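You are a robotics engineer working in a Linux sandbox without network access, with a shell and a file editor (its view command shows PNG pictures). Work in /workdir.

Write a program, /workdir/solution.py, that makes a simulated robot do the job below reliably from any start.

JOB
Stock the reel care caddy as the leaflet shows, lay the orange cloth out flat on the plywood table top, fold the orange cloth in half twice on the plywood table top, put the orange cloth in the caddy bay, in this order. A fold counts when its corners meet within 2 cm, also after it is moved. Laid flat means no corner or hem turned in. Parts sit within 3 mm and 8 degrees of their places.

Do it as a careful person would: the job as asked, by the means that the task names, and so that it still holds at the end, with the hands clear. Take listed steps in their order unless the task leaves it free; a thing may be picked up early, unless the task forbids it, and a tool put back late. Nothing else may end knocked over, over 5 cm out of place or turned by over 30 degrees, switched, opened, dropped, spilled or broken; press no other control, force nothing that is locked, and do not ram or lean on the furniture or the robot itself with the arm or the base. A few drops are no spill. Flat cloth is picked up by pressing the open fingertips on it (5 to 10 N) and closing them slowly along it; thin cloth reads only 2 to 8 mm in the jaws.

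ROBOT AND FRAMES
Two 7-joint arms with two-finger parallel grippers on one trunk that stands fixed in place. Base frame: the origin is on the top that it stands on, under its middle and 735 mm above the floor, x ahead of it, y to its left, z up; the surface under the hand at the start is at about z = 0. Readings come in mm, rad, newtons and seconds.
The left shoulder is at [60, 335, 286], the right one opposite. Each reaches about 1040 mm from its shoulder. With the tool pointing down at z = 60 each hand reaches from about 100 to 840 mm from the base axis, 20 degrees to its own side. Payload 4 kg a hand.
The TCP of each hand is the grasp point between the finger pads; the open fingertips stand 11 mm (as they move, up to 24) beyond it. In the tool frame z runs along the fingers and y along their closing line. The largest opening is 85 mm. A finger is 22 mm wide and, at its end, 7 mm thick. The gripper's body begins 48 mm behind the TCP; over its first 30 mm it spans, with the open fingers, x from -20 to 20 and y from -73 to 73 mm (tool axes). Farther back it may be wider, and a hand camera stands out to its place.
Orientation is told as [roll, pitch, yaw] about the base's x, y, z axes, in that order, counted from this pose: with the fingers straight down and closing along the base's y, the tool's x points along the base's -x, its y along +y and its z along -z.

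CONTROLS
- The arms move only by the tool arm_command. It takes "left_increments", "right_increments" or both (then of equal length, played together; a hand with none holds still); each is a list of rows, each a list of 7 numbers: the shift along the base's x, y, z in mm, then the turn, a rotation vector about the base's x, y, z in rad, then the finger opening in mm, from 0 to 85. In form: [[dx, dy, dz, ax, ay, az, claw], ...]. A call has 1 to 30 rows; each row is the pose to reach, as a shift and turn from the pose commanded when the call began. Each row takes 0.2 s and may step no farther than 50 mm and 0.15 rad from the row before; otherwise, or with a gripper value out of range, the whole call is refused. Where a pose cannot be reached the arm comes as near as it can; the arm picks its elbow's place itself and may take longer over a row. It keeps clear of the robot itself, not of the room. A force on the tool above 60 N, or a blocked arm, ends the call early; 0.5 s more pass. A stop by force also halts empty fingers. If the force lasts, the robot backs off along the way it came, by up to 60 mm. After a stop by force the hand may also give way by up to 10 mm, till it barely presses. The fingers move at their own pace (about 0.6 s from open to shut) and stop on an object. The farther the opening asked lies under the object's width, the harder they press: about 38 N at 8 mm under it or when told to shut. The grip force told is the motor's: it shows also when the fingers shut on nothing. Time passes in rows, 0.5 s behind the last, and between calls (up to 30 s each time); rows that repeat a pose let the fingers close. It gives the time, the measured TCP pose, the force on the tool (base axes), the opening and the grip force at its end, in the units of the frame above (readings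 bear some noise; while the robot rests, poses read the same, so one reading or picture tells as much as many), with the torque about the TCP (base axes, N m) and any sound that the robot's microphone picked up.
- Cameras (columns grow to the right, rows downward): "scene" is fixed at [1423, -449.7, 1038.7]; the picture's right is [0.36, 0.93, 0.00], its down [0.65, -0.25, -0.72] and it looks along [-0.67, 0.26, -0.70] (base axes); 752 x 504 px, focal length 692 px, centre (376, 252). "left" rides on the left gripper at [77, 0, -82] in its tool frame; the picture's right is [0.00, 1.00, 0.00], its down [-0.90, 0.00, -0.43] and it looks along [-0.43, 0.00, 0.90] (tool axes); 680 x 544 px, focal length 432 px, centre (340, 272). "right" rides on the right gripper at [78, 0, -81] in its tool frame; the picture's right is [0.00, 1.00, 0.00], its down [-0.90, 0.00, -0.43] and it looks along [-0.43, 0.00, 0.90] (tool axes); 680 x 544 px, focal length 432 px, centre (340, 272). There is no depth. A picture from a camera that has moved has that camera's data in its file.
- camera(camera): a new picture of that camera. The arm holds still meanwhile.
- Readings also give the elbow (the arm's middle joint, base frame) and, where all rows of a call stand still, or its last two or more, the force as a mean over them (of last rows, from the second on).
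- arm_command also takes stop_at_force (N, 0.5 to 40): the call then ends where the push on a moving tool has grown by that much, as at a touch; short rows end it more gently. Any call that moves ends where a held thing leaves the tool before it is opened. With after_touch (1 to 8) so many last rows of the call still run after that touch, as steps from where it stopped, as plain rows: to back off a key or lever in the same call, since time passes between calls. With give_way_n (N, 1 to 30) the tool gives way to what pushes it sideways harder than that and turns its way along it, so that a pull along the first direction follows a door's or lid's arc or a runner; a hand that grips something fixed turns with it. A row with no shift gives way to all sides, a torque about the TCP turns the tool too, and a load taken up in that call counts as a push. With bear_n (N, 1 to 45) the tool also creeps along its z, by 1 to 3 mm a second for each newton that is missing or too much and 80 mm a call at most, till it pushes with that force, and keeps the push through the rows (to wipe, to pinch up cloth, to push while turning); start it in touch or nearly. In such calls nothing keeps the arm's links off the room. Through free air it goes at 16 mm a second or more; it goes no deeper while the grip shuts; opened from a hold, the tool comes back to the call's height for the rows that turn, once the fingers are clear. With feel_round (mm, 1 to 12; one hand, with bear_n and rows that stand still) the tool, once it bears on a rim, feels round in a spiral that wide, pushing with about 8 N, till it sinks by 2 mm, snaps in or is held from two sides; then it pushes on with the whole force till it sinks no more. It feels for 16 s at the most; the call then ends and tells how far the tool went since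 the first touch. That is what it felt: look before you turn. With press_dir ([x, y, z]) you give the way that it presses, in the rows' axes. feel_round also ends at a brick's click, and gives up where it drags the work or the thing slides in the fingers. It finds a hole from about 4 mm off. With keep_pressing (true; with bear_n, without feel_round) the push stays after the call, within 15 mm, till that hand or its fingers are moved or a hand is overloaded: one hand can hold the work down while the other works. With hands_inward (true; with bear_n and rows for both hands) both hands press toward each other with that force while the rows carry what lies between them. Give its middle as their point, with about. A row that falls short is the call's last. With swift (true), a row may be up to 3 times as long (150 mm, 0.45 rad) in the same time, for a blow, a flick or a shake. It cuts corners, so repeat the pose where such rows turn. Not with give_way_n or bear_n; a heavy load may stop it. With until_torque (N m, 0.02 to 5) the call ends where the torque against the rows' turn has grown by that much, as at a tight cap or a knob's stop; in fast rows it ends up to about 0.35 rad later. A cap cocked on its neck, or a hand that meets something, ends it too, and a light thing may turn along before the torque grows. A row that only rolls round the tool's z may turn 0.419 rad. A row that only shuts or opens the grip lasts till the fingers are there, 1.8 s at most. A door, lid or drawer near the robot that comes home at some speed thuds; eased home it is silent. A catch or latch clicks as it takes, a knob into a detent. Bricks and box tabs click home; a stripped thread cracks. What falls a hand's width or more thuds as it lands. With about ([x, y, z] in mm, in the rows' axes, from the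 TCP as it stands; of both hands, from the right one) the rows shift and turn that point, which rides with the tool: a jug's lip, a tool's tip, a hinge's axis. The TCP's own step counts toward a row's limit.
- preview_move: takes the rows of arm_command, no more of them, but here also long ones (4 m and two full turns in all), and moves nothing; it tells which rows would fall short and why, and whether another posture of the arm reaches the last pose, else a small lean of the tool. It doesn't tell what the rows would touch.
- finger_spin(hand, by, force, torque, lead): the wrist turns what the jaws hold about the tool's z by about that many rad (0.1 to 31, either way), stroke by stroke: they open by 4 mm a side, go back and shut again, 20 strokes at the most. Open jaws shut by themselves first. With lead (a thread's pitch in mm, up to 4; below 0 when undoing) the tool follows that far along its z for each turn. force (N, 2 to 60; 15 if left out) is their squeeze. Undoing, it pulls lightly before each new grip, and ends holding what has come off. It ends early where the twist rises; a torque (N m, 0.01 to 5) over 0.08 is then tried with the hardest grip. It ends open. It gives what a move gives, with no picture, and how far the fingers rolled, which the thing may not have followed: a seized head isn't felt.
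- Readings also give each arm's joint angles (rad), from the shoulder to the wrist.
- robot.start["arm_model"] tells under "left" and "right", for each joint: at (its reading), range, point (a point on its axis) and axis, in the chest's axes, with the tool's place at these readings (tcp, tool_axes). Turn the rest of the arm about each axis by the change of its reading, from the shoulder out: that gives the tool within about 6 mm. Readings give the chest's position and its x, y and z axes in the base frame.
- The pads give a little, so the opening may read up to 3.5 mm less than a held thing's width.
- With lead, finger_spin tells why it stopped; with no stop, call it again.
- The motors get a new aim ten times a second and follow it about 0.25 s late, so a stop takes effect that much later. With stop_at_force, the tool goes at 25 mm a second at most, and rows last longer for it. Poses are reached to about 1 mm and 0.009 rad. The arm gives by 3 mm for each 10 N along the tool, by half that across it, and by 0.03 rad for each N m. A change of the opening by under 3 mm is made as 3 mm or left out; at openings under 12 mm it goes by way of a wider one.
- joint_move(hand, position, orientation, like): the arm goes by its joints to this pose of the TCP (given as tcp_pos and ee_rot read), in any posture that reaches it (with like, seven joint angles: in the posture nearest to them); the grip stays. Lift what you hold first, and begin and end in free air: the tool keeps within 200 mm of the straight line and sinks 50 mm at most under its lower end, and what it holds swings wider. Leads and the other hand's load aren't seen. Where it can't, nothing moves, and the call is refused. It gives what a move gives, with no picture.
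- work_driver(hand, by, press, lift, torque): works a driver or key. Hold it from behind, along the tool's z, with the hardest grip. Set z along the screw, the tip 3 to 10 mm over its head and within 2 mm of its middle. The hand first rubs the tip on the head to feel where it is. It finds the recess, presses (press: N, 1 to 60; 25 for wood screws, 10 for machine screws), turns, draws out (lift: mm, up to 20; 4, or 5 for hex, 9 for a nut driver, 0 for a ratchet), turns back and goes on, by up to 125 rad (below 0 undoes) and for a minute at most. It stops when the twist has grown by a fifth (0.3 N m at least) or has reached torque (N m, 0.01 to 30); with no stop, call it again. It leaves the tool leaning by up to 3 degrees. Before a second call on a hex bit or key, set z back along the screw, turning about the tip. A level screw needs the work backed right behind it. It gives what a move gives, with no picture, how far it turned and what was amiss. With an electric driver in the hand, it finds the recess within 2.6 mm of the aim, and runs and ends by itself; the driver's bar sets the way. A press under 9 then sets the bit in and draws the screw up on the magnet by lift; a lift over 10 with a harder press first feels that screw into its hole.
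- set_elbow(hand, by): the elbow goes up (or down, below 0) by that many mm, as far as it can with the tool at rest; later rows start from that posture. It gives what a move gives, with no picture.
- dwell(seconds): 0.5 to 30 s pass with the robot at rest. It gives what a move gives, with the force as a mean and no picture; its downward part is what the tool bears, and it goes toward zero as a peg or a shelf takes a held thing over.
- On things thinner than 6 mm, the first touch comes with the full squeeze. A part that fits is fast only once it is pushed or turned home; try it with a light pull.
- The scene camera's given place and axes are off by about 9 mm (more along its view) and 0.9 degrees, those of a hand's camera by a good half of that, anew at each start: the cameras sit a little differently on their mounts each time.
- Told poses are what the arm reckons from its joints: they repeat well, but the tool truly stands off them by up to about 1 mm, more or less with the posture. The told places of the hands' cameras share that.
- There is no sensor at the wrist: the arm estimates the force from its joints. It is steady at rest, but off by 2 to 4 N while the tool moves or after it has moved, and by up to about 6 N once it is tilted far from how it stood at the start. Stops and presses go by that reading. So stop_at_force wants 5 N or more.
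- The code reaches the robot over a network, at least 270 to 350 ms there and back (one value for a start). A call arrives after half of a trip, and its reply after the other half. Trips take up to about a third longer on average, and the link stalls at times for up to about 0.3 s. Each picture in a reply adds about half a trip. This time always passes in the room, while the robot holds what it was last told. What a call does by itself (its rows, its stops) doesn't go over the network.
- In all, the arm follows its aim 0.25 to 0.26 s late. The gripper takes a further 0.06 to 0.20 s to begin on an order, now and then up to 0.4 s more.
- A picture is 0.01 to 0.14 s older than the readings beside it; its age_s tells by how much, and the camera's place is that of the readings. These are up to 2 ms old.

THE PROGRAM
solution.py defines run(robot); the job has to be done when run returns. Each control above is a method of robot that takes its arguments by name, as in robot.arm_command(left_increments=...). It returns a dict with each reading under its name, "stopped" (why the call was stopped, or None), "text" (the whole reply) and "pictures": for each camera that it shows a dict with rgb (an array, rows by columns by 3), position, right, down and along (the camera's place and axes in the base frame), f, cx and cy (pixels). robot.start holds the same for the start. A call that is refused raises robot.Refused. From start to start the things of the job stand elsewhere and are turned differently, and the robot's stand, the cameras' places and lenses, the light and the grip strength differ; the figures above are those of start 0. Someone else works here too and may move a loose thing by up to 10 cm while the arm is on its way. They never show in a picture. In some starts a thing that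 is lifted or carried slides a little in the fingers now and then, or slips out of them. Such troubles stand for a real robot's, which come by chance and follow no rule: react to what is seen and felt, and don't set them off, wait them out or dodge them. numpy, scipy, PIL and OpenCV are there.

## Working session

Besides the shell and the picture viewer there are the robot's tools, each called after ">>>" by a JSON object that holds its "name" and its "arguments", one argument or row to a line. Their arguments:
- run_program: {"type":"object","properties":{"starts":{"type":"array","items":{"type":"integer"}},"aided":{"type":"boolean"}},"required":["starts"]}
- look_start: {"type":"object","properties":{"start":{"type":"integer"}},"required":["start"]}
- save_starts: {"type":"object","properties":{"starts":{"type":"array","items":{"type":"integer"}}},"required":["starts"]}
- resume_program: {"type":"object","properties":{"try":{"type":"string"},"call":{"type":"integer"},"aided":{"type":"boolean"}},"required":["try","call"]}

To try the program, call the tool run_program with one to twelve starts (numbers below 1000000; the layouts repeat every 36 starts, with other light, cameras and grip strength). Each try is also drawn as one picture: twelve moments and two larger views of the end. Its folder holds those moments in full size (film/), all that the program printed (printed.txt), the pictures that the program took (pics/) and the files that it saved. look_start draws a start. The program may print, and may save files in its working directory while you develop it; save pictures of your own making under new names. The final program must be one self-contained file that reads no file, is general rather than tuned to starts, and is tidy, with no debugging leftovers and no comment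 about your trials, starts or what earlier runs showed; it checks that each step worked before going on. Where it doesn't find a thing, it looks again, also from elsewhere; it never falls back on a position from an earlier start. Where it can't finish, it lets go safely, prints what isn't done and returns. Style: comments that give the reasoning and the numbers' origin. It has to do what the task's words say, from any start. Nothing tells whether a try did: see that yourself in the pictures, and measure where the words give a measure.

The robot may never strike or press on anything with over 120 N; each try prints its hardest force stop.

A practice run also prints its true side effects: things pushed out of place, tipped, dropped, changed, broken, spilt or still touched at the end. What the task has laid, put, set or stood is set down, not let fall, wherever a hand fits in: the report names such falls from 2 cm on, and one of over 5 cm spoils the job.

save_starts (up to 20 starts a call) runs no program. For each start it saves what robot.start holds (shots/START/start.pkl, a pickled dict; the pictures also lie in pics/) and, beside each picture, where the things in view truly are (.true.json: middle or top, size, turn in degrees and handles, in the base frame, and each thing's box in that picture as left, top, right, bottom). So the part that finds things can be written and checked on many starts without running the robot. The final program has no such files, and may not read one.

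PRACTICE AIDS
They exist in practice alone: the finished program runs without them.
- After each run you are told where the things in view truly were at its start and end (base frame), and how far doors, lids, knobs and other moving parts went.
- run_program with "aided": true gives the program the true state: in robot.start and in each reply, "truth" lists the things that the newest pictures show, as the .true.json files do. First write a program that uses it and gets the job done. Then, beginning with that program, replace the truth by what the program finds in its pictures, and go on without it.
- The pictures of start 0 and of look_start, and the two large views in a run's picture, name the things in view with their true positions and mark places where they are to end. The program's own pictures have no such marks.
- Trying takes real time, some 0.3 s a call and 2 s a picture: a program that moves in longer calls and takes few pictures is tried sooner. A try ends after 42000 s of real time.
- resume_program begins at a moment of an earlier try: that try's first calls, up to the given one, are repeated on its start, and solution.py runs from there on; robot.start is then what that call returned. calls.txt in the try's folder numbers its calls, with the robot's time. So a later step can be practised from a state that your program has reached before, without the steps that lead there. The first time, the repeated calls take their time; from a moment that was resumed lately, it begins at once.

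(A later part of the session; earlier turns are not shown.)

View /workdir/tmp/a.jpg

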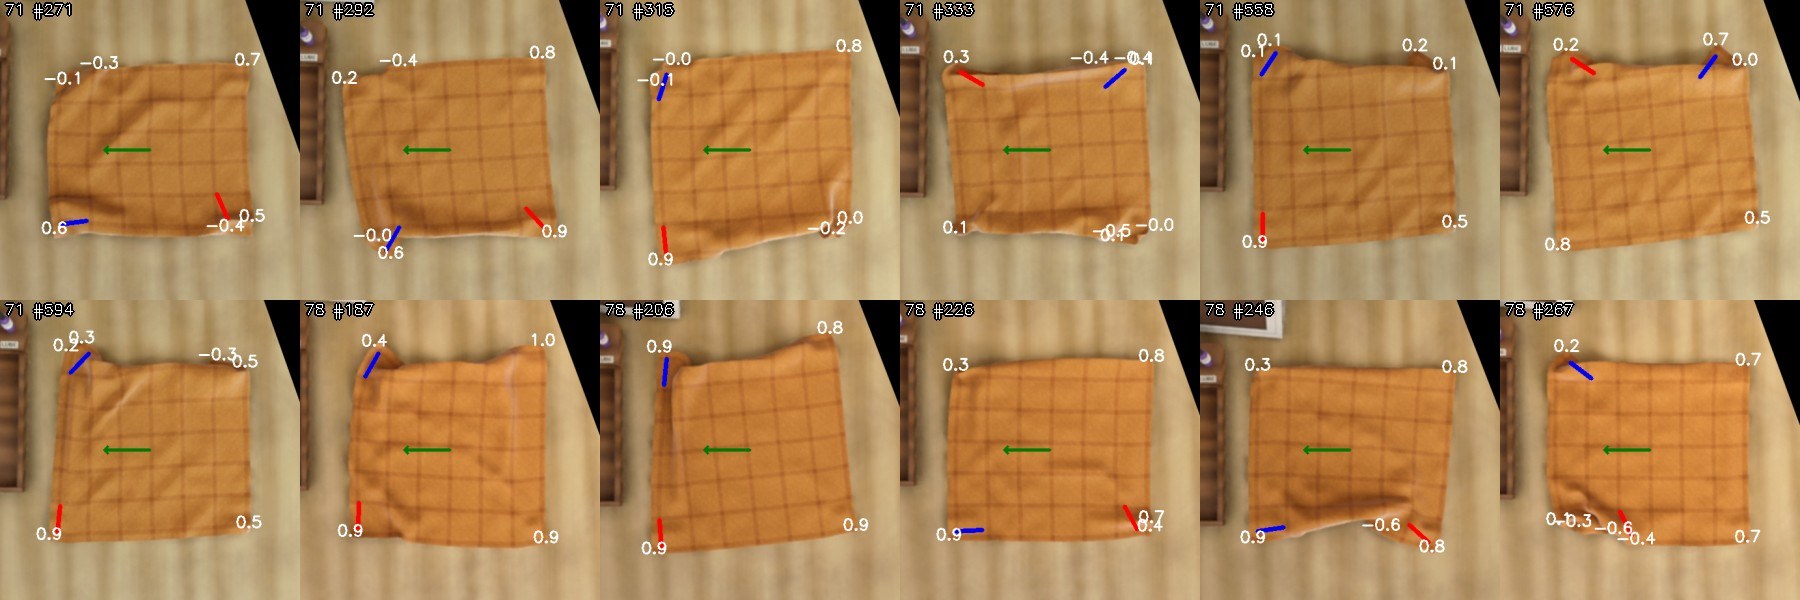

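View /workdir/tmp/b.jpg

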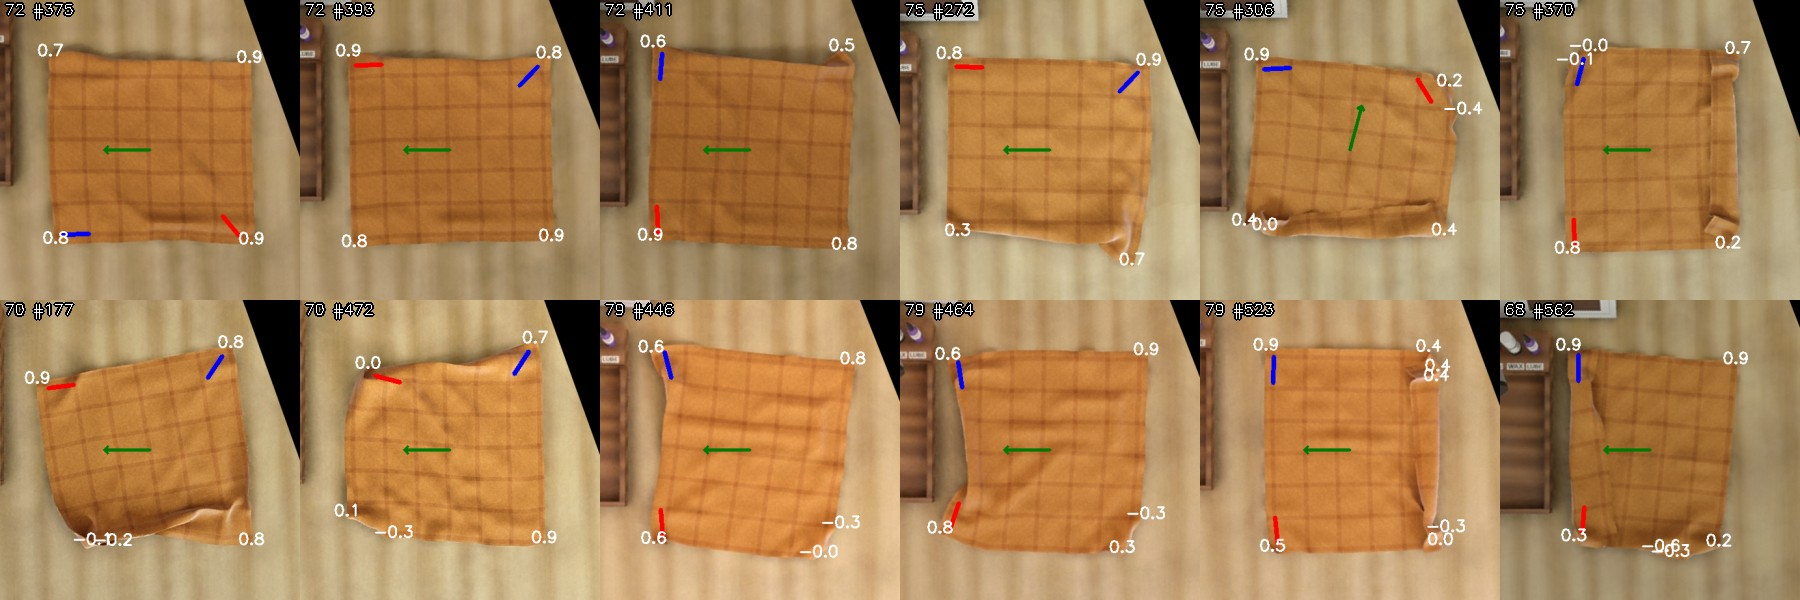

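```bash
cd /workdir; wc -l src/*.py; cat src/85_fold.py
```

```text
    81 src/10_head.py
    52 src/20_view.py
   186 src/25_arms.py
   136 src/30_caddy.py
   260 src/40_parts.py
   345 src/50_bench.py
   361 src/60_stock.py
   164 src/70_outline.py
   384 src/75_plan.py
   198 src/77_edge.py
   176 src/80_handling.py
   207 src/82_spread.py
   179 src/85_fold.py
    43 src/90_run.py
  2772 total

# ------------------------------------------------------- folding and stowing the cloth

GAUGED = 18.0           # the pads reach this far into the loose corner, along both its hems


def well_folded(outline, length, most):
    """Whether the outline is true to that much. Layers that lie apart make it larger than the
    folded cloth, or askew; a pleat that hides a corner dents it. A good fold is 2 mm over size,
    since its layers stand off the table."""
    return (np.abs(outline.excess(length, SIDE / 2) - [2, 2, 2, 2, 0]).max() < most
            and outline.inside(border_of(outline.quad(), 50)).min() > 2 - most)


class Folding(Spreading):
    """Folds the flat cloth twice and lays it in the bay."""

    def __init__(self, rig, bench):
        super().__init__(rig, bench)
        self.loose = None     # from the folded cloth's middle toward its loose corners
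        self.end = None       # the same toward the end that the second fold lays on top
        self.refusals = 0     # how often it lay flat, but not so that a fold was likely to hold
        for u in (200, 0, 400, -200):
            if bench.edge is None:
                self.view_of(to_base(bench.frame(), (u, -300, 0)), 440)
        if bench.edge is None:
            raise Trouble("the table's edge wasn't found")
        self.places = edge_places(bench, SIDE, (0, folding_over))

        def next_slide(lane, end):
            quad = hem_first(laid_quad(lane, FOLD), -end * toward(lane.heading))
            return least_cost(itertools.islice(free_slides(
                bench, [(cost, quad, place) for cost, place in self.places[::2]]), 1), 30)

        self.fold_lanes = Lanes(bench, FOLD, next_slide)

    def ready_to_fold(self, outline):
        """A plan for the first fold, after sliding the cloth in reach; or None, after spreading it anew.

        Corners keep their curl, however hard they are pressed. That does no harm in the second layer
        from below. The uppermost corner stands up by it, and the other two tuck in from 10 mm on.
        """
        quad, curls = outline.quad(), self.curls(outline.quad())
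        risks = [[2.5 * max(top - 1, 0) + 1.5 * (max(under - 4, 0) + max(lowest - 4, 0))
                  for top, under, lowest in ((a, b, d), (b, a, c))]
                 for a, b, c, d in (np.roll(curls, k) for k in range(4))]
        terms = risks, self.held.trail if self.held else np.zeros(3), 9 + 3 * self.refusals
        for _ in range(3):
            plan = fold_plan(self.bench, self.fold_lanes, quad, *terms)
            if plan:
                return plan
            places = fold_places(self.bench, self.fold_lanes, quad, *terms)
            if not self.slide([(cost, *hems) for cost, place in places
                               for hems in zip(each_hem(quad), each_hem(place))]):
                break
            outline = self.look()
            quad = hem_first(outline.quad(), axis_of(quad))
            if not outline.is_flat():
                break
        self.refusals += 1
        self.spread(self.look(), np.min(risks) > terms[2])   # if no hem will do, curls are turned down
        return None

    def first_fold(self, outline):
        """Lift the cloth by its middle line, so that its halves hang face to face, and lay it
        down so. Gives the outline of the folded cloth, or None."""
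        plan = self.ready_to_fold(outline)
        hold = plan and self.pinch(plan[0], RidgeHold)
        if not hold:
            return None
        if self.refusals < 2 and not all(1.75 < self.rig.width(hand) < 2.8 for hand in HANDS):
            self.refusals += 1   # more or less than two layers: it would hang with a pleat
            self.smooth_out(HANDS)
            return None
        _, lane, way, self.end = plan
        # A corner that curls the wrong way may be tucked under at first; the drag bends it back.
        for rise in (way[:-4], way[-2:-6:-1]):
            self.carry(hold, rise, 25)
            if not self.lower(hold, way[-4:]):
                break
        self.withdraw(HANDS, 14, -32 * lane.trail)
        self.spot, self.held = laid_quad(lane, FOLD).mean(0), lane
        self.loose, self.doubled, self.refusals = lane.trail, True, self.refusals // 2
        outline = self.look(400)
        return outline if well_folded(outline, SIDE, 13) else None

    def shift(self, jobs):
        """Slide the folded cloth for one of these jobs; gives its quad then, or None."""
        # Where no hand can turn it all the way, it is first drawn nearer.
        slid = self.slide(jobs) or self.slide([(cost, quad, quad + (target - quad).mean(0) / 2)
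                                               for cost, quad, target in jobs])
        if slid is None:
            return None
        self.loose = turn(slid[1]) @ self.loose
        return hem_first(self.look(360).quad(), axis_of(slid[0]))

    def to_the_edge(self, quad, places, jut, clamps):
        """Slide the cloth to one of these places, where the quad's first hem juts over the table's
        edge. Gives its quad then and a plan for each clamp (aside, then) on that hem."""
        bench, length, taper, aim = self.bench, length_of(quad), taper_of(quad), jut
        for attempt in range(6):
            quad = self.shift([(cost, quad, target) for cost, target in at_the_edge(bench, places, aim)])
            if quad is None:
                break
            if attempt < 2 and length > 200 and abs(taper_of(quad) - taper) > 14:
                # A strip that is turned far buckles on one side; a pull at its far end draws it out.
                far = np.roll(quad, 2, 0)
                drawn = self.shift([(0, far, far + 70 * axis_of(quad))])
                quad = quad if drawn is None else np.roll(drawn, 2, 0)
                continue
            axis = axis_of(quad)
            quad[:2] -= axis * max(length - length_of(quad) - 3, 0)   # what hangs down doesn't show
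            juts = bench.overhang(quad[:2])
            if abs(juts.mean() - jut) < 3 and np.ptp(juts) < 15 and axis @ bench.edge[1] > np.cos(0.14):
                plans = [clamp_plan(bench, quad, *clamp) for clamp in clamps]
                if all(plans):
                    return quad, plans
            # A short slide is partly lost in the arm's give.
            aim = jut + np.clip(jut - juts.mean(), -3, 3)
        return None, None

    def loose_side(self, quad):
        """1 if the loose corners are at the right end of the quad's first hem, else -1."""
        return np.sign((quad[1] - quad[0]) @ self.loose)

    def take_hem(self, plan, thinnest, thickest=np.inf):
        """Close the pads on the hem and, if it reads that thick, lay it as planned; True then.
        The jaws read 2.4 on two layers, 3.1 on three and 4.0 on four."""
        rig, (_, hand, take, lay, leave) = self.rig, plan
        if not self.alone(hand, take[0]):
            return False
        rig.go(hand, *take[1:-1])
        if rig.go(hand, take[-1], stop_at_force=10):   # the reckoned force jumps at times
            rig.go(hand, take[-1], stop_at_force=10)
        rig.go(hand, *(changed(rig.pose(hand), opening=opening) for opening in (34, 20, 0, 0)))
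        right = thinnest < rig.width(hand) < thickest
        if right and lay:
            self.follow({hand: lay[:-5]}, 18)
            rig.wait(0.5)   # till it hangs still
            self.follow({hand: lay[-5:]}, 13)
            rig.go(hand, *leave, step=10)
        else:
            rig.go(hand, take[-1], *take[::-1], step=25)
        return right

    def second_fold(self, outline):
        """Lay one end of the strip on the other. Gives the outline of the folded cloth, or None."""
        quad = hem_first(outline.quad(), -self.end)
        # The loose corners stray least if the hand is a little nearer to them.
        clamps = [(13 * self.loose_side(quad), folding_over)]
        for jut in (JUT, JUT + 4):   # a layer that the pads miss lies farther back
            quad, plans = self.to_the_edge(quad, self.places, jut, clamps)
            if not plans:
                break
            if self.take_hem(plans[0], 1.8):
                self.spot = self.spot + self.bench.edge[1] * SIDE / 4
                outline = self.look(320)
                return outline if well_folded(outline, SIDE / 2, 18) else None
            quad = hem_first(self.look(360).quad(), axis_of(quad))
        return None

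    def stow(self, outline):
        """Carry the cloth by the side where all four layers end, and lay it in the bay. No picture
        shows the inner corners: they meet if the pads find just four layers at the loose corner."""
        bench, quad = self.bench, hem_first(outline.quad(), -self.loose)
        self.loose = self.loose + bench.edge[1]
        seen = self.view_of(to_base(bench.frame(), (0, 40, 0)), 360)
        if seen:
            bench.follow_caddy(*seen, 0.24)   # the containers hide much of the rack now
        side = self.loose_side(quad)
        clamps = [(side * (SIDE / 4 + 11 - GAUGED), gauging), (side * 13, into_bay)]
        _, plans = self.to_the_edge(quad, edge_places(bench, SIDE / 2, *clamps), GAUGED + 1.5, clamps)
        if not (plans and self.take_hem(plans[0], 3.65, 4.65) and self.take_hem(plans[1], 3.55)):
            return False
        self.spot = to_base(bench.frame(), at(BAY_MIDDLE, 0))
        outline = self.look(320)
        local = from_base(bench.frame(), outline.border)[:, :2] - BAY_MIDDLE
        return (np.abs(local) < BAY_HALF + 6).all() and well_folded(outline, SIDE / 2, 19)
```

```bash
cd /workdir; cat src/82_spread.py src/90_run.py
```

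```text
# ----------------------------------------------------------------- spreading the cloth

# No new attempt is begun after so many seconds on the robot's clock, or on the computer's.
PATIENCE, WALL_PATIENCE = 7200.0, 12000.0


class Spreading(Handling):
    """Lays the cloth out flat, where it can be taken up for the first fold."""

    def __init__(self, rig, bench):
        super().__init__(rig, bench)
        self.doubled = False  # whether it lies bent back along the line that it last hung from
        self.chance = np.random.default_rng(0)   # so that a choice that fails isn't repeated

        def next_pinch(lane, flip):
            # It is best taken by the opposite hem next; above all if it was turned over, which
            # leaves the held hem doubled.
            costs = [least_cost(hem_pinches(bench, hem), 8) for hem in each_hem(laid_quad(lane, SPREAD))]
            return costs[2] if flip else 0.4 * costs[2] + 0.6 * min(costs)

        self.lanes = Lanes(bench, SPREAD, next_pinch)

    def stretch(self, hold, widest):
        """Move the hands apart till the cloth between them is taut, but no wider than that."""
        rig, along = self.rig, toward(hold.heading)
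        for _ in range(8):
            hold.span = widest
            rig.move({hand: [pose] for hand, pose in hold.poses(hold.middle, hold.heading, 0).items()},
                     22, stop_at_force=6)
            hold.span = dist(*(fingertip(rig.pose(hand)) for hand in HANDS))
            pull = (rig.force("left") - rig.force("right")) @ along / 2
            if pull > 2.5 or hold.span > widest - 5 or not all(map(self.holding, HANDS)):
                break
        hold.span -= 4 + 2 * max(pull, 0)   # the arms give by about 1 mm a newton each

    def lay(self, hold, way, lane):
        """Follow the way that Hold.way_to gave, or its end; its last five places are the lane."""
        self.carry(hold, way[:-4])
        self.lower(hold, way[-4:-2] if self.doubled else way[-4:])
        self.spot, self.held = laid_quad(lane, SPREAD).mean(0), lane

    def was_held(self, point):
        """Whether the cloth has just hung from the hem that lies there."""
        return self.held is not None and (point - self.held.middle) @ self.held.trail < 70

    def staleness(self, a, b):
        """What speaks against these tips because the cloth has just hung from them."""
        near = sum(self.was_held(tip.point) for tip in (a, b))
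        return 0.8 * near if self.doubled else 0.6 * (near == 2)

    def lane_for(self, hold, flip):
        return self.lanes.best(hold, flip, lambda lane: 8 * abs(hold.turns_over(lane) - (2 * flip - 1)))

    def spread_plans(self, outline, flip):
        """Ways to hang the cloth from two tips, best first: neighbouring true corners are best.
        It is to be laid with its other face up if flip."""
        pairs, plans = [], []
        for a, b in itertools.combinations(outline.corners(), 2):
            apart = dist(a.point, b.point) / SIDE
            merit = (a.score + b.score + 0.7 * min(apart, 1) - 8 * max(apart - 1.03, 0)
                     - 3 * max(0.85 * np.sqrt(outline.area) / SIDE - apart, 0))
            if outline.area > 0.72 * SIDE ** 2:
                # Open cloth that is short along their line has a hem turned in at its side. A pinch
                # through that hem would keep it so; it opens when it trails.
                along = unit(b.point - a.point)
                short = outline.extent(np.cross(UP, along)) - outline.extent(along)
                merit -= 1.5 * np.clip((short - 10) / 20, 0, 1)
            if apart > 0.4:
                merit += self.chance.normal(0, 0.07) - self.staleness(a, b) * (not flip)
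                pairs.append((-merit, a, b))
        for flaw, a, b in cheapest(pairs):
            if flaw + 0.15 > least_cost(plans, np.inf):
                break
            ends = [corner_spots(outline, tip, mate.point, PINCH_INSET) for tip, mate in ((a, b), (b, a))]
            for cost, poses in pinch_pairs(self.bench, ends, 2):
                hold = HemHold(poses, outline.centre)
                hold.span = max(hold.span - PINCH, SPREAD.span)
                extra, lane, way = self.lane_for(hold, flip)
                if lane:
                    plans.append((flaw + 0.1 * cost + 0.05 * extra, poses, lane, way))
        return cheapest(plans)

    def spread(self, outline, flip):
        """Hang the cloth from two pinches, stretch it and lay it down."""
        plans = self.spread_plans(outline, flip)
        if not plans:
            self.drag(outline)
            return
        _, poses, lane, way = plans[0]
        hold = self.pinch(poses, functools.partial(HemHold, centre=outline.centre))
        if hold is None:
            return

        def fits(places):   # with the span that they have now; the arm's balls are 8 mm too large
            return hold.can_follow(self.bench, places, -8)

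        if hold.span < SPREAD.span - 20 or not fits(way):   # it was planned for hands that far apart
            pinched, hold.middle = {hand: [self.rig.pose(hand)] for hand in HANDS}, way[0][0]
            self.stretch(hold, max(hold.span, SPREAD.span))
            if hold.span < SPREAD.span - 20 or not fits(way):
                _, lane, way = self.lane_for(hold, flip)
            if lane is None:
                self.rig.move(pinched, 22)
                self.smooth_out(HANDS)
                self.drag(self.look())
                return
        easiest = min(range(2, len(way) - 4), key=lambda k: max(
            dist(way[k][0], shoulder) for shoulder in SHOULDER.values()))
        self.carry(hold, way[:easiest + 1])
        safe, sides = hold.span, np.outer([-1, 1], toward(lane.heading))
        if all(map(self.holding, HANDS)):
            self.stretch(hold, 1.3 * SIDE)
        # Held by opposite corners it is wider than planned; it must then sag to fit the lane.
        while hold.span > SPREAD.span + 40 and self.bench.cloth_room(
                lane.middle + sides * (hold.span / 2 + 50)).min() < 15:
            hold.span -= 30
        while hold.span != safe and not fits(way[easiest:]):
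            hold.span = max(hold.span - 15, safe)
        self.doubled = hold.turns_over(lane) >= 0.5
        self.lay(hold, way[easiest:], lane)
        if self.doubled:
            self.let_slip(hold, lane)
        else:
            self.smooth_out(HANDS)

    def let_slip(self, hold, lane):
        """Let go of a hem that is bent back over the cloth, so that it falls forward."""
        path = (45, 30, 0), (35, 26, 24), (20, 20, 24), (-10, 14, 24), (-10, 90, 24)
        stations = [(hold.poses(lane.middle + lane.trail * back + UP * up, hold.heading, 0), opening)
                    for back, up, opening in path]
        self.rig.move({hand: [changed(poses[hand], opening=opening) for poses, opening in stations]
                       for hand in HANDS}, 12)

    def drag(self, outline):
        """With one hand, hang the cloth from a tip and lay it where both arms reach it."""
        options = [(cost - 3 * corner.score, hand, pose) for corner in outline.corners() for hand in HANDS
                   for cost, pose in pinch_poses(self.bench, hand, corner_spots(
                       outline, corner, outline.centre, 15))[:2]]
        for _, hand, pose in cheapest(options, 8):
            _, lane, way = self.lanes.best(Hold({hand: pose}), False)
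            if lane:
                hold, self.doubled = self.pinch({hand: pose}), False
                if hold:
                    self.lay(hold, way, lane)
                    self.withdraw([hand], PINCH)
                return
        raise Trouble("the cloth lies where no hand can pinch it")

    def sweep(self, corner, inward, shortfall):
        """Brush a corner outward. A tip that only stands up is then pressed flat; on a corner
        that is tucked under, that would set the crease."""
        self.stroke(at(corner + inward * (2 * shortfall + 30), 6), at(corner + inward * 9, 4),
                    -4 * inward if shortfall < 14 else None)

    def faults(self, outline):
        """The corners that are turned in, of cloth that is open enough to tell them."""
        if self.doubled and outline.area > 0.78 * SIDE ** 2:
            return [fault for fault in outline.turned_in() if not self.was_held(fault[0])]
        return outline.turned_in() if outline.hems_lie_out() else []

    def tidy(self, outline):
        """Brush out the corners that are turned in, while that helps; gives the outline then."""
        earlier = np.inf
        while True:
            faults = self.faults(outline)
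            total = sum(shortfall + 10 for *_, shortfall in faults)
            if not 0 < total < earlier - 6:
                return outline
            for fault in faults:
                self.sweep(*fault)
            outline, earlier = self.look(), total

    def square_up(self, outline):
        """Cloth stays askew as it was laid, and its halves would lie apart by as much when it is
        folded. So pull its shorter diagonal out; gives the outline then."""
        quad = min(each_hem(outline.quad()), key=lambda rolled: dist(*rolled[::2]))
        along, lack = unit(quad[2] - quad[0]), (dist(*quad[1::2]) - dist(*quad[::2])) / 2
        closings = heading(along) + np.radians([0, 45, 90, 135])
        ends = [[Spot(0, at(corner, 0) + way * 48, closing) for closing in closings]
                for corner, way in ((quad[0], along), (quad[2], -along))]
        pairs = pinch_pairs(self.bench, ends, 1) if lack > 4 else []
        if not (pairs and self.touch_down(pairs[0][1])):
            return outline
        # The first 4 mm go into the arm's give.
        self.bear({hand: (PINCH, along * np.sign(along @ (pose[:3] - outline.centre)) * (lack / 2 + 4))
                   for hand, pose in pairs[0][1].items()}, 5, 4)
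        self.withdraw(HANDS, PINCH)
        return self.look()

    def flatten(self):
        """Spread the cloth till it lies flat; gives its outline then."""
        misses = 0
        while self.rig.read["clock"] < PATIENCE and time.monotonic() - self.rig.begun < WALL_PATIENCE:
            outline = self.tidy(self.look())
            if outline.is_flat():
                outline = self.square_up(outline)
            if outline.is_flat():
                return outline
            # What brushing doesn't turn out is tucked under. A tuck may fall open as it hangs;
            # a small one that hasn't done so keeps its crease, and must be brought to the top.
            creased = any(shortfall < 22 and not self.was_held(point)
                          for point, _, shortfall in self.faults(outline))
            misses = 0 if self.doubled else misses + (outline.area > 0.86 * SIDE ** 2)
            self.spread(outline, not self.doubled and (creased or misses > 3))
        raise Trouble("no attempt has passed its checks in time")


# ----------------------------------------------------------------------------- the job

STEPS = ["stocking the caddy", "laying the cloth flat", "its first fold", "its second fold",
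         "putting it in the bay"]


def put_cloth_away(rig, bench, steps):
    """Spread, fold and stow the cloth; a step that fails its check is begun again from flat."""
    bench.map_room()
    cloth = Folding(rig, bench)
    while True:
        steps[:] = STEPS[1:]
        done = cloth.flatten()
        for step in (cloth.first_fold, cloth.second_fold, cloth.stow):
            del steps[0]
            done = step(done)
            if not done:
                break
        else:
            steps.clear()
            return


def let_go_safely(rig):
    """Lower whatever is still held till it rests, and open the fingers."""
    for hand in HANDS:
        pose = rig.pose(hand)
        if rig.read[hand + "_grip_force"] > 8 and rig.width(hand) > 1.1:
            rig.feel_down(hand, changed(pose, z=tip_drop(pose) + 4), 6)
            rig.go(hand, changed(rig.pose(hand), opening=min(rig.width(hand) + 20, WIDE)))


def run(robot):
    rig, steps = Rig(robot), list(STEPS)
    try:
        bench = survey(rig)
        Stocking(rig, bench).stock()
        put_cloth_away(rig, bench, steps)
        travel_both(rig, bench, {hand: parking(hand) for hand in HANDS})
    except Exception as trouble:   # whatever it was, the hands must end empty and clear
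        print(f"Not done: {', '.join(steps)} ({trouble})")
        let_go_safely(rig)
        unwind_both(rig)
```

```bash
cd /workdir; cat src/77_edge.py src/80_handling.py
```

```text
# -------------------------------------------- planning to take folded cloth by its faces

# A pinch from above shifts folded layers against each other by 10 mm and more. So folded cloth
# is slid till a hem juts over the table's edge, and is taken there between the flat pads.
# Its four corners are listed counterclockwise, beginning with the two of that hem.
JUT = 15.5              # even limp cloth stands out this far; from 20 mm on it may hang down
PRESS_BACK = 70.0       # the fingertips slide it from there: more cloth before them would buckle

# A hand on a hem: how far its fingers are turned off square, and the side that its camera is on.
Clamp = namedtuple("Clamp", "hand yaw side")


def axis_of(quad):
    """The way from the hem into the cloth."""
    return unit(at(quad[2] + quad[3] - quad[0] - quad[1], 0))


def length_of(quad):
    return dist(quad[:2].mean(0), quad[2:].mean(0))


def taper_of(quad):
    """By how much one side is longer than the other."""
    return dist(quad[0], quad[3]) - dist(quad[1], quad[2])


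def hem_first(quad, axis):
    return max(each_hem(quad), key=lambda rolled: axis_of(rolled) @ axis)


def slide_ways(quad, target):
    """(cost, points, headings) of curves for the pressed spot. Cloth that is pulled near one end
    swings in behind like a trailer; what it must be turned beyond that may wrinkle it."""
    axes = axis_of(quad), axis_of(target)
    start, end = (at(q[:2].mean(0), 0) + axis * PRESS_BACK for q, axis in zip((quad, target), axes))
    length, span, angle = length_of(quad), dist(start, end), heading(axes[0])
    arm, limp = length / 2 - PRESS_BACK, 2 * (length / SIDE) ** 3
    swing = arm / (arm ** 2 + (length ** 2 + dist(*quad[:2]) ** 2) / 12)   # rad for each mm aside
    turned = abs(wrap(heading(axes[1]) - angle))
    t = np.linspace(0, 1, 3 + int(max(span / 16, turned / 0.08)))[:, None]
    shares, bulges = (0, 0.35, 0.7), (0, -0.7, -0.35, 0.35, 0.7) if turned > 1 else (0,)
    for lead, tail, bulge in itertools.product(shares, shares, bulges):
        aside = np.cross(UP, end - start) * bulge
        points = ((1 - t) ** 3 * start + 3 * (1 - t) ** 2 * t * (start - axes[0] * lead * span + aside)
                  + 3 * (1 - t) * t ** 2 * (end + axes[1] * tail * span + aside) + t ** 3 * end)
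        angles, cost = [angle], 0.0
        for x, y, _ in np.diff(points, axis=0):
            c, s = np.cos(angles[-1]), np.sin(angles[-1])
            angles.append(angles[-1] - swing * (c * y - s * x))
            cost += np.hypot(x, y) / 500 + limp * max(c * x + s * y, 0) / 60   # pushing wrinkles it too
        forced = wrap(heading(axes[1]) - angles[-1])
        for first, last in ((0, 1), (0, 0.55), (0.3, 0.7)):
            yield (cost + abs(forced) * (limp + 0.05 / (last - first)), points,
                   angles + forced * np.clip((t[:, 0] - first) / (last - first), 0, 1))


def free_slides(bench, jobs):
    """Of all ways for these (cost, quad, target), those that keep clear: (cost, target, stations)."""
    for cost, quad, target, points, angles in cheapest(
            (cost + extra, quad, target, points, angles) for cost, quad, target in jobs
            for extra, points, angles in slide_ways(quad, target)):
        border = from_base([*points[0, :2], angles[0]], border_of(quad, 8))
        swept = np.array([to_base([*p[:2], angle], border) for p, angle in zip(points, angles)])
        room, jut = bench.sliding_room(swept).min(1), bench.overhang(swept).max(1)
        if room.min() > min(room[0] - 3, 5) and jut.max() < max(jut[0], JUT) + 18:
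            yield cost, target, list(zip(points, angles))


def pressing(bench, hand, stations, turned):
    """Poses with both fingertips on the cloth at each station, or None."""
    poses = []
    for point, angle in stations:
        way = toward(angle + turned)
        way *= np.sign(way @ outward(hand, point))
        lean = least_lean(hand, at(point, 12) + 8 * way, way)   # the TCP is up to 8 mm farther out
        poses.append(touching(at(point, 2), angle + turned, way * min(lean, 1), 70))
        if lean > 0.75 or not workable(bench, {hand: poses[-1]}):
            return None
    return poses


def slide_plan(bench, jobs):
    """(hand, poses, target) for the best of these (cost, quad, target), or None."""
    for _, target, stations in itertools.islice(free_slides(bench, jobs), 40):
        plans = []
        for hand, turned in itertools.product(HANDS, np.radians(np.arange(0, 360, 30))):
            poses = pressing(bench, hand, stations, turned)
            if poses:
                plans.append((max(np.hypot(*pose[4:6]) + 0.05 * twist(hand, pose) ** 2 for pose in poses)
                              + 0.1 * abs(np.sin(turned)), hand, poses))
        if plans:
            return *cheapest(plans)[0][1:], target
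    return None


def clamping(clamp, tip, axis, path, opening=0.0):
    """Poses for each (along the axis, up, degrees) of the path, with the fingertips that far from
    the tip, and the fingers pitched down by that much about the hem."""
    z = turn(clamp.yaw) @ axis
    x = np.cross(z, UP) * clamp.side
    level, poses = np.column_stack([x, np.cross(z, x), z]), []
    for along, up, degrees in path:
        R = cv2.Rodrigues(np.cross(UP, axis) * np.radians(degrees))[0] @ level
        poses.append(pose_of(tip + axis * along + UP * up - 24 * R[:, 2], R, opening))
    return poses


def taking(clamp, tip, axis):
    """From above, round the hem and onto it; 12 degrees keep the lower finger off the table."""
    return clamping(clamp, tip, axis, ((-40, 130, 60), (-45, 60, 25), (-35, 2, 12), (0, 2, 12)), 50)


def folding_over(bench, clamp, tip, axis, depth, length, aside):
    """(cost, poses that lay the held hem on the far one, poses that let go). The arch is so low
    that the cloth hangs slack, and what lies on the table stays there."""
    # Stowing shifts the upper layers by 7 mm away from the loose side; most of that is made up for.
    end, axis = length + 2 - 2 * depth, turn(-np.sign(aside) * 5 / length) @ axis
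    low = 15 + 9 * abs(np.sin(clamp.yaw))   # any lower, the finger would drag the layers under it
    lay = clamping(clamp, tip, axis, ((8, 25, 45), (30, 52, 80), (70, 75, 90), (130, 85, 90), (190, 75, 90),
                                      (end - 40, 52, 92), (end - 18, 27, 108), (end - 3, low - 1, 130)))
    leave = clamping(clamp, tip, axis, ((end - 1, low + 1, 130), (end - 1, low + 1, 130),
                                        (end + 35, low + 3, 130), (end + 45, 80, 110)), 12)
    return [(0, lay, leave)]


def into_bay(bench, clamp, tip, axis, depth, length, aside):
    """The same for hanging the cloth and laying it along the bay. It lands 20 mm inside one wall
    and is dragged 40 mm, which pulls it straight. Close to its shoulder the hand must slant."""
    caddy, hang = bench.frame(), length - depth
    slants = (90, 55), (90, 68), (70, 55), (55, 55), (45, 50)   # degrees, in the air and at the end
    for (steep, pitch), way in itertools.product(slants, (-1, 1)):
        trail = toward(caddy[2]) * way
        middle = to_base(caddy, at(BAY_MIDDLE, BAY_Z)) + np.cross(trail, UP) * aside
        end = middle + trail * (BAY_HALF[0] - 60 - hang)
        near = middle + trail * np.clip((tip - middle) @ trail, -110, 110)   # round the arm's foot
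        lift = clamping(clamp, tip, axis, ((8, 30, 45), (35, 90, 80), (70, hang + 70, 90)))
        over = clamping(clamp, near, unit(axis + trail), ((0, hang + 62, max(steep, 70)),))
        bend = (90 - steep) / 3   # from slanting fingers it hangs that far before them
        down = clamping(clamp, end, trail, (
            (hang + 50 - bend, hang + 55, steep), (hang + 48 - bend, hang + 15, steep),
            (hang + 10 - bend, hang - 25, steep), (70, 65, steep - (steep - pitch) / 7),
            (25, 28, (steep + pitch) / 2), (0, 11, pitch)))
        leave = clamping(clamp, end, trail, ((-1, 12, pitch), (-1, 12, pitch), (-28, 18, pitch + 7),
                                             (-32, 90, min(steep, 75))), 16)
        yield (pitch - steep + 35) / 60 + 0.03 * twist(clamp.hand, down[0]) ** 2, lift + over + down, leave


def gauging(bench, clamp, tip, axis, depth, length, aside):
    """The same for a hem that is only gauged. Pads that are turned would cover less of it."""
    return [(10 * clamp.yaw ** 2, [], [])] if abs(clamp.yaw) < 0.3 else []


def clamp_plan(bench, quad, aside, then):
    """(cost, hand, poses to take the hem, to lay it, to let go) or None. The hand takes it that
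    far to the right of its middle; then is one of the three functions above."""
    axis, hem, plans = axis_of(quad), at(quad[:2].mean(0), 0), []
    yaws = np.radians(sorted(range(-35, 36, 7), key=abs))
    for yaw, hand, side in itertools.product(yaws, HANDS, (-1, 1)):
        if 3 * yaw ** 2 > least_cost(plans, np.inf):
            break
        # The pad is 22 mm wide; its nearer corner stays 2.5 mm off the table.
        clamp, tip = Clamp(hand, yaw, side), hem + at(quad[1] - quad[0], 0) * aside / (SIDE / 2)
        depth = (bench.overhang(tip) - 2.5 - 11 * abs(np.sin(yaw))) / (axis @ bench.edge[1])
        tip = tip + axis * depth
        take = taking(clamp, tip, axis)
        if all(can_take(hand, pose) for pose in take):
            for cost, lay, leave in then(bench, clamp, tip, axis, depth, length_of(quad), aside):
                knots = unwound(hand, take + lay + leave)
                # Bench.clearance takes the bay as filled to the brim.
                if all(workable(bench, {hand: changed(pose, z=max(pose[2], 70))}, 4)
                       for pose in [*knots, *(knots[1:] + knots[:-1]) / 2]):
                    plans.append((cost + 3 * yaw ** 2 + 0.03 * twist(hand, take[-1]) ** 2
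                                  + 4 * max(wrist_bend(hand, take[-2]) - 1.75, 0), hand, take, lay, leave))
                    break
    return cheapest(plans)[0] if plans else None


def edge_places(bench, length, *clamps):
    """(cost, quad) of places at the edge where cloth of that length can be taken in each of these
    ways (aside, then), and 20 mm to either side of which it can too."""
    middle, inward = bench.edge
    quads = [rectangle(middle + np.cross(inward, UP) * along - inward * JUT, inward, length, SIDE / 2)
             for along in np.arange(-700, 701, 20)]
    costs = np.where([bench.sliding_room(border_of(quad, 10)).min() > -10 for quad in quads], 0, np.inf)
    for clamp in clamps:
        for k in np.flatnonzero(costs < np.inf):
            costs[k] += (clamp_plan(bench, quads[k], *clamp) or [np.inf])[0]
    return [(2 * cost, quad) for cost, quad in zip(maximum_filter1d(costs, 3), quads) if cost < np.inf]


def at_the_edge(bench, places, jut):
    """The places, moved to where the edge was last seen."""
    inward = bench.edge[1]
    hems = [(cost, at(quad[:2].mean(0), 0), length_of(quad)) for cost, quad in places]
    return [(cost, rectangle(hem + inward * (bench.overhang(hem) - jut), inward, length, SIDE / 2))
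            for cost, hem, length in hems]


# ------------------------------------------------------------------ handling the cloth

class Handling:
    """The looks and moves that all work on the cloth is made of."""

    def __init__(self, rig, bench):
        self.rig, self.bench = rig, bench
        self.spot = None      # where the cloth was last seen or laid
        self.held = None      # the lane that it was last laid in, while it still lies there

    def alone(self, hand, goal):
        """One hand goes to the goal, the other out of its way."""
        return travel_both(self.rig, self.bench, {hand: goal, other(hand): parking(other(hand))})

    def view_of(self, spot, height, short=0.2):
        """(hand, view) of the spot from that height, or from the next that is clear; or None."""
        hand = nearer_hand(spot)
        for height in range(height, 601, 40):
            pose = overlook(hand, spot, height, short)
            if pose is not None and self.bench.clearance(hand, pose) > 15 and self.alone(hand, pose):
                view = self.rig.look(hand)
                self.bench.find_edge(hand, view)
                return hand, view
        return None

    def look(self, height=560):
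        """Look down on the cloth till a picture shows all of it; search the table if need be."""
        spots = [to_base(self.bench.frame(), (u, v, 0)) for u, v in
                 ((380, 0), (380, -250), (380, 250), (0, -250), (-380, 0))]
        for spot in [self.spot] * (self.spot is not None) + spots:
            outline = None
            for aim in ((height, 0.2), (600, 0.22), (600, 0.08)):
                seen = self.view_of(spot, *aim)
                outline = seen and see_cloth(self.bench, *seen, spot) or outline
                if outline is None and aim[0] == 600:
                    break
                if outline is not None:
                    spot = self.spot = outline.centre
                    if outline.whole:
                        break
            if outline is not None:
                return outline
            height = 600
        raise Trouble("the cloth wasn't found")

    def curls(self, quad):
        """How far each corner's tip curls up, by two close views 60 mm apart."""
        rig, curls = self.rig, np.zeros(4)
        for k, corner in enumerate(quad):
            inward = unit(quad.mean(0) - corner)
            seen = self.view_of(corner + 20 * inward, 240, 0.1)
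            if seen:
                hand, first = seen
                here = rig.pose(hand)
                beside = [changed(here, by=at(axes_of(here)[:, 1], 0) * aside) for aside in (-60, 60)]
                rig.go(hand, max(beside, key=lambda pose: self.bench.clearance(hand, pose)))
                curls[k] = curl_of(first, rig.look(hand), corner, inward)
        return curls

    def holding(self, hand):
        return self.rig.opening[hand] == 0 and self.rig.width(hand) > 1.1

    def mind_the_leaflet(self):
        """Before a hand goes lower: an elbow that has strayed aside would come down on it."""
        for hand in filter(self.bench.behind_the_rack, HANDS):
            self.rig.raise_elbow(hand)

    def touch_down(self, poses):
        """Bring the fingertips to 5 mm over these poses; False if they can't get there."""
        hover = {hand: reaching(hand, changed(pose, by=120 * UP)) for hand, pose in poses.items()}
        if not travel_both(self.rig, self.bench, {hand: hover.get(hand, parking(hand)) for hand in HANDS}):
            return False
        for up, step in ((22, 45), (5, 8)):
            self.mind_the_leaflet()
            self.rig.move({hand: [changed(pose, by=up * UP)] for hand, pose in poses.items()}, step)
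        return True

    def bear(self, changes, force, steps):
        """Press the fingertips on the table while each hand goes to its (opening, shift)."""
        ways = {}
        for hand, (opening, shift) in changes.items():
            here = self.rig.pose(hand)
            ways[hand] = [here] * 7    # the push takes over a second to build up
            for share in np.minimum(np.arange(1, steps + 3) / steps, 1):
                pose = changed(here, opening=here[6] + (opening - here[6]) * share, by=shift * share)
                ways[hand].append(changed(pose, by=UP * (tip_drop(pose) - tip_drop(here))))
        self.rig.move(ways, bear_n=force, press_dir=[0, 0, -1])

    def pinch(self, poses, kind=Hold):
        """Press the open fingertips on the cloth and close them slowly; gives the hold or None."""
        rig = self.rig
        if not self.touch_down(poses):
            return None
        # The cloth between two hands can't stretch: the inner fingertips stay where they are.
        self.bear({hand: (0, way * PINCH / 2) for hand, way in toward_each_other(poses).items()}, 8, 5)
        hold = kind({hand: rig.pose(hand) for hand in poses})
        rig.move({hand: [changed(rig.pose(hand), by=12 * UP)] for hand in poses})
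        if all(map(self.holding, poses)):
            return hold
        self.smooth_out(poses)
        return None

    def withdraw(self, hands, opening, away=np.zeros(3)):
        rig = self.rig
        rig.move({hand: [changed(rig.pose(hand), opening=opening)] * 2
                  + [reaching(hand, changed(rig.pose(hand), opening=opening, by=by))
                     for by in (away + 15 * UP, away + 100 * UP)] for hand in hands}, 25)

    def smooth_out(self, hands):
        """Undo the pinches: the fingertips press on the cloth as they open, and pull it flat."""
        rig, opening = self.rig, PINCH + 8
        rig.move({hand: [changed(rig.pose(hand), by=-8 * UP)] for hand in hands}, 8)
        ways = toward_each_other({hand: rig.pose(hand) for hand in hands})
        self.bear({hand: (opening, -way * opening / 2) for hand, way in ways.items()}, 5, 6)
        self.withdraw(hands, opening)

    def follow(self, ways, step):
        """Carry the cloth along each hand's poses; False if an arm has met something. Where the cloth
        slips out of a hand the call ends too; then go on, so that the other still lays it down."""
        hand, first = next(iter(ways)), 0
        for _ in range(3):
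            stopped = self.rig.move({hand: way[first:] for hand, way in ways.items()}, step)
            if "left the tool" not in (stopped or ""):
                return not stopped
            spans = [dist(pose[:3], self.rig.pose(hand)[:3]) for pose in ways[hand][first:]]
            first += min(np.argmin(spans) + 1, len(spans) - 1)
        return True

    def carry(self, hold, places, step=22.0):
        """The same for the hold and these places."""
        stations = [hold.poses(*place) for place in places]
        hold.middle, hold.heading, _ = places[-1]
        return self.follow({hand: [poses[hand] for poses in stations] for hand in hold.hands}, step)

    def lower(self, hold, places):
        """The same for laying the hanging cloth down."""
        self.rig.wait(0.5)   # till it hangs still
        for place in places:
            self.mind_the_leaflet()
            if not self.carry(hold, [place], 18):
                return False
        return True

    def stroke(self, first, last, pull):
        """Pass the shut fingertips from one point to the other. Unless pull is None, they then
        press on the cloth there and shift by that much."""
        rig, options = self.rig, []
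        for hand, turned, far, tilt in itertools.product(HANDS, (0, -1, 1), np.arange(0, 1, 0.1), (0, 0.3)):
            lean = outward(hand, last) * far + unit(at(last - first, 0)) * tilt
            poses = [touching(p, heading(outward(hand, last)) + turned, lean, 0) for p in (first, last)]
            if all(workable(self.bench, {hand: changed(pose, by=UP * up)})
                   for pose in poses for up in (-4, 35)):
                options.append((far + tilt + 0.1 * abs(turned), hand, poses))
        for _, hand, poses in cheapest(options, 1):
            if self.alone(hand, changed(poses[0], by=35 * UP)):
                rig.go(hand, *poses, step=12)
                if pull is not None:
                    self.bear({hand: (0, pull)}, 5, 1)
                rig.go(hand, changed(rig.pose(hand), by=40 * UP))

    def slide(self, jobs):
        """Slide the cloth for the best of these (cost, quad, target), with two fingertips pressed
        on it; gives that target and the angle turned, or None."""
        rig, plan = self.rig, slide_plan(self.bench, jobs)
        if plan is None or not self.touch_down({plan[0]: plan[1][0]}):
            return None
        hand, poses, target = plan
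        for first in range(0, len(poses) - 1, 12):   # so many fit in one call
            here = rig.pose(hand)
            way = [changed(pose, by=UP * (here[2] - poses[first][2])) for pose in poses[first + 1:][:12]]
            rig.go(hand, *[here] * 5, *way, step=30, bear_n=5, press_dir=[0, 0, -1])
        rig.go(hand, *(reaching(hand, changed(rig.pose(hand), by=up * UP)) for up in (25, 70)))
        self.spot, self.held = target.mean(0), None
        return target, poses[-1][3] - poses[0][3]
```

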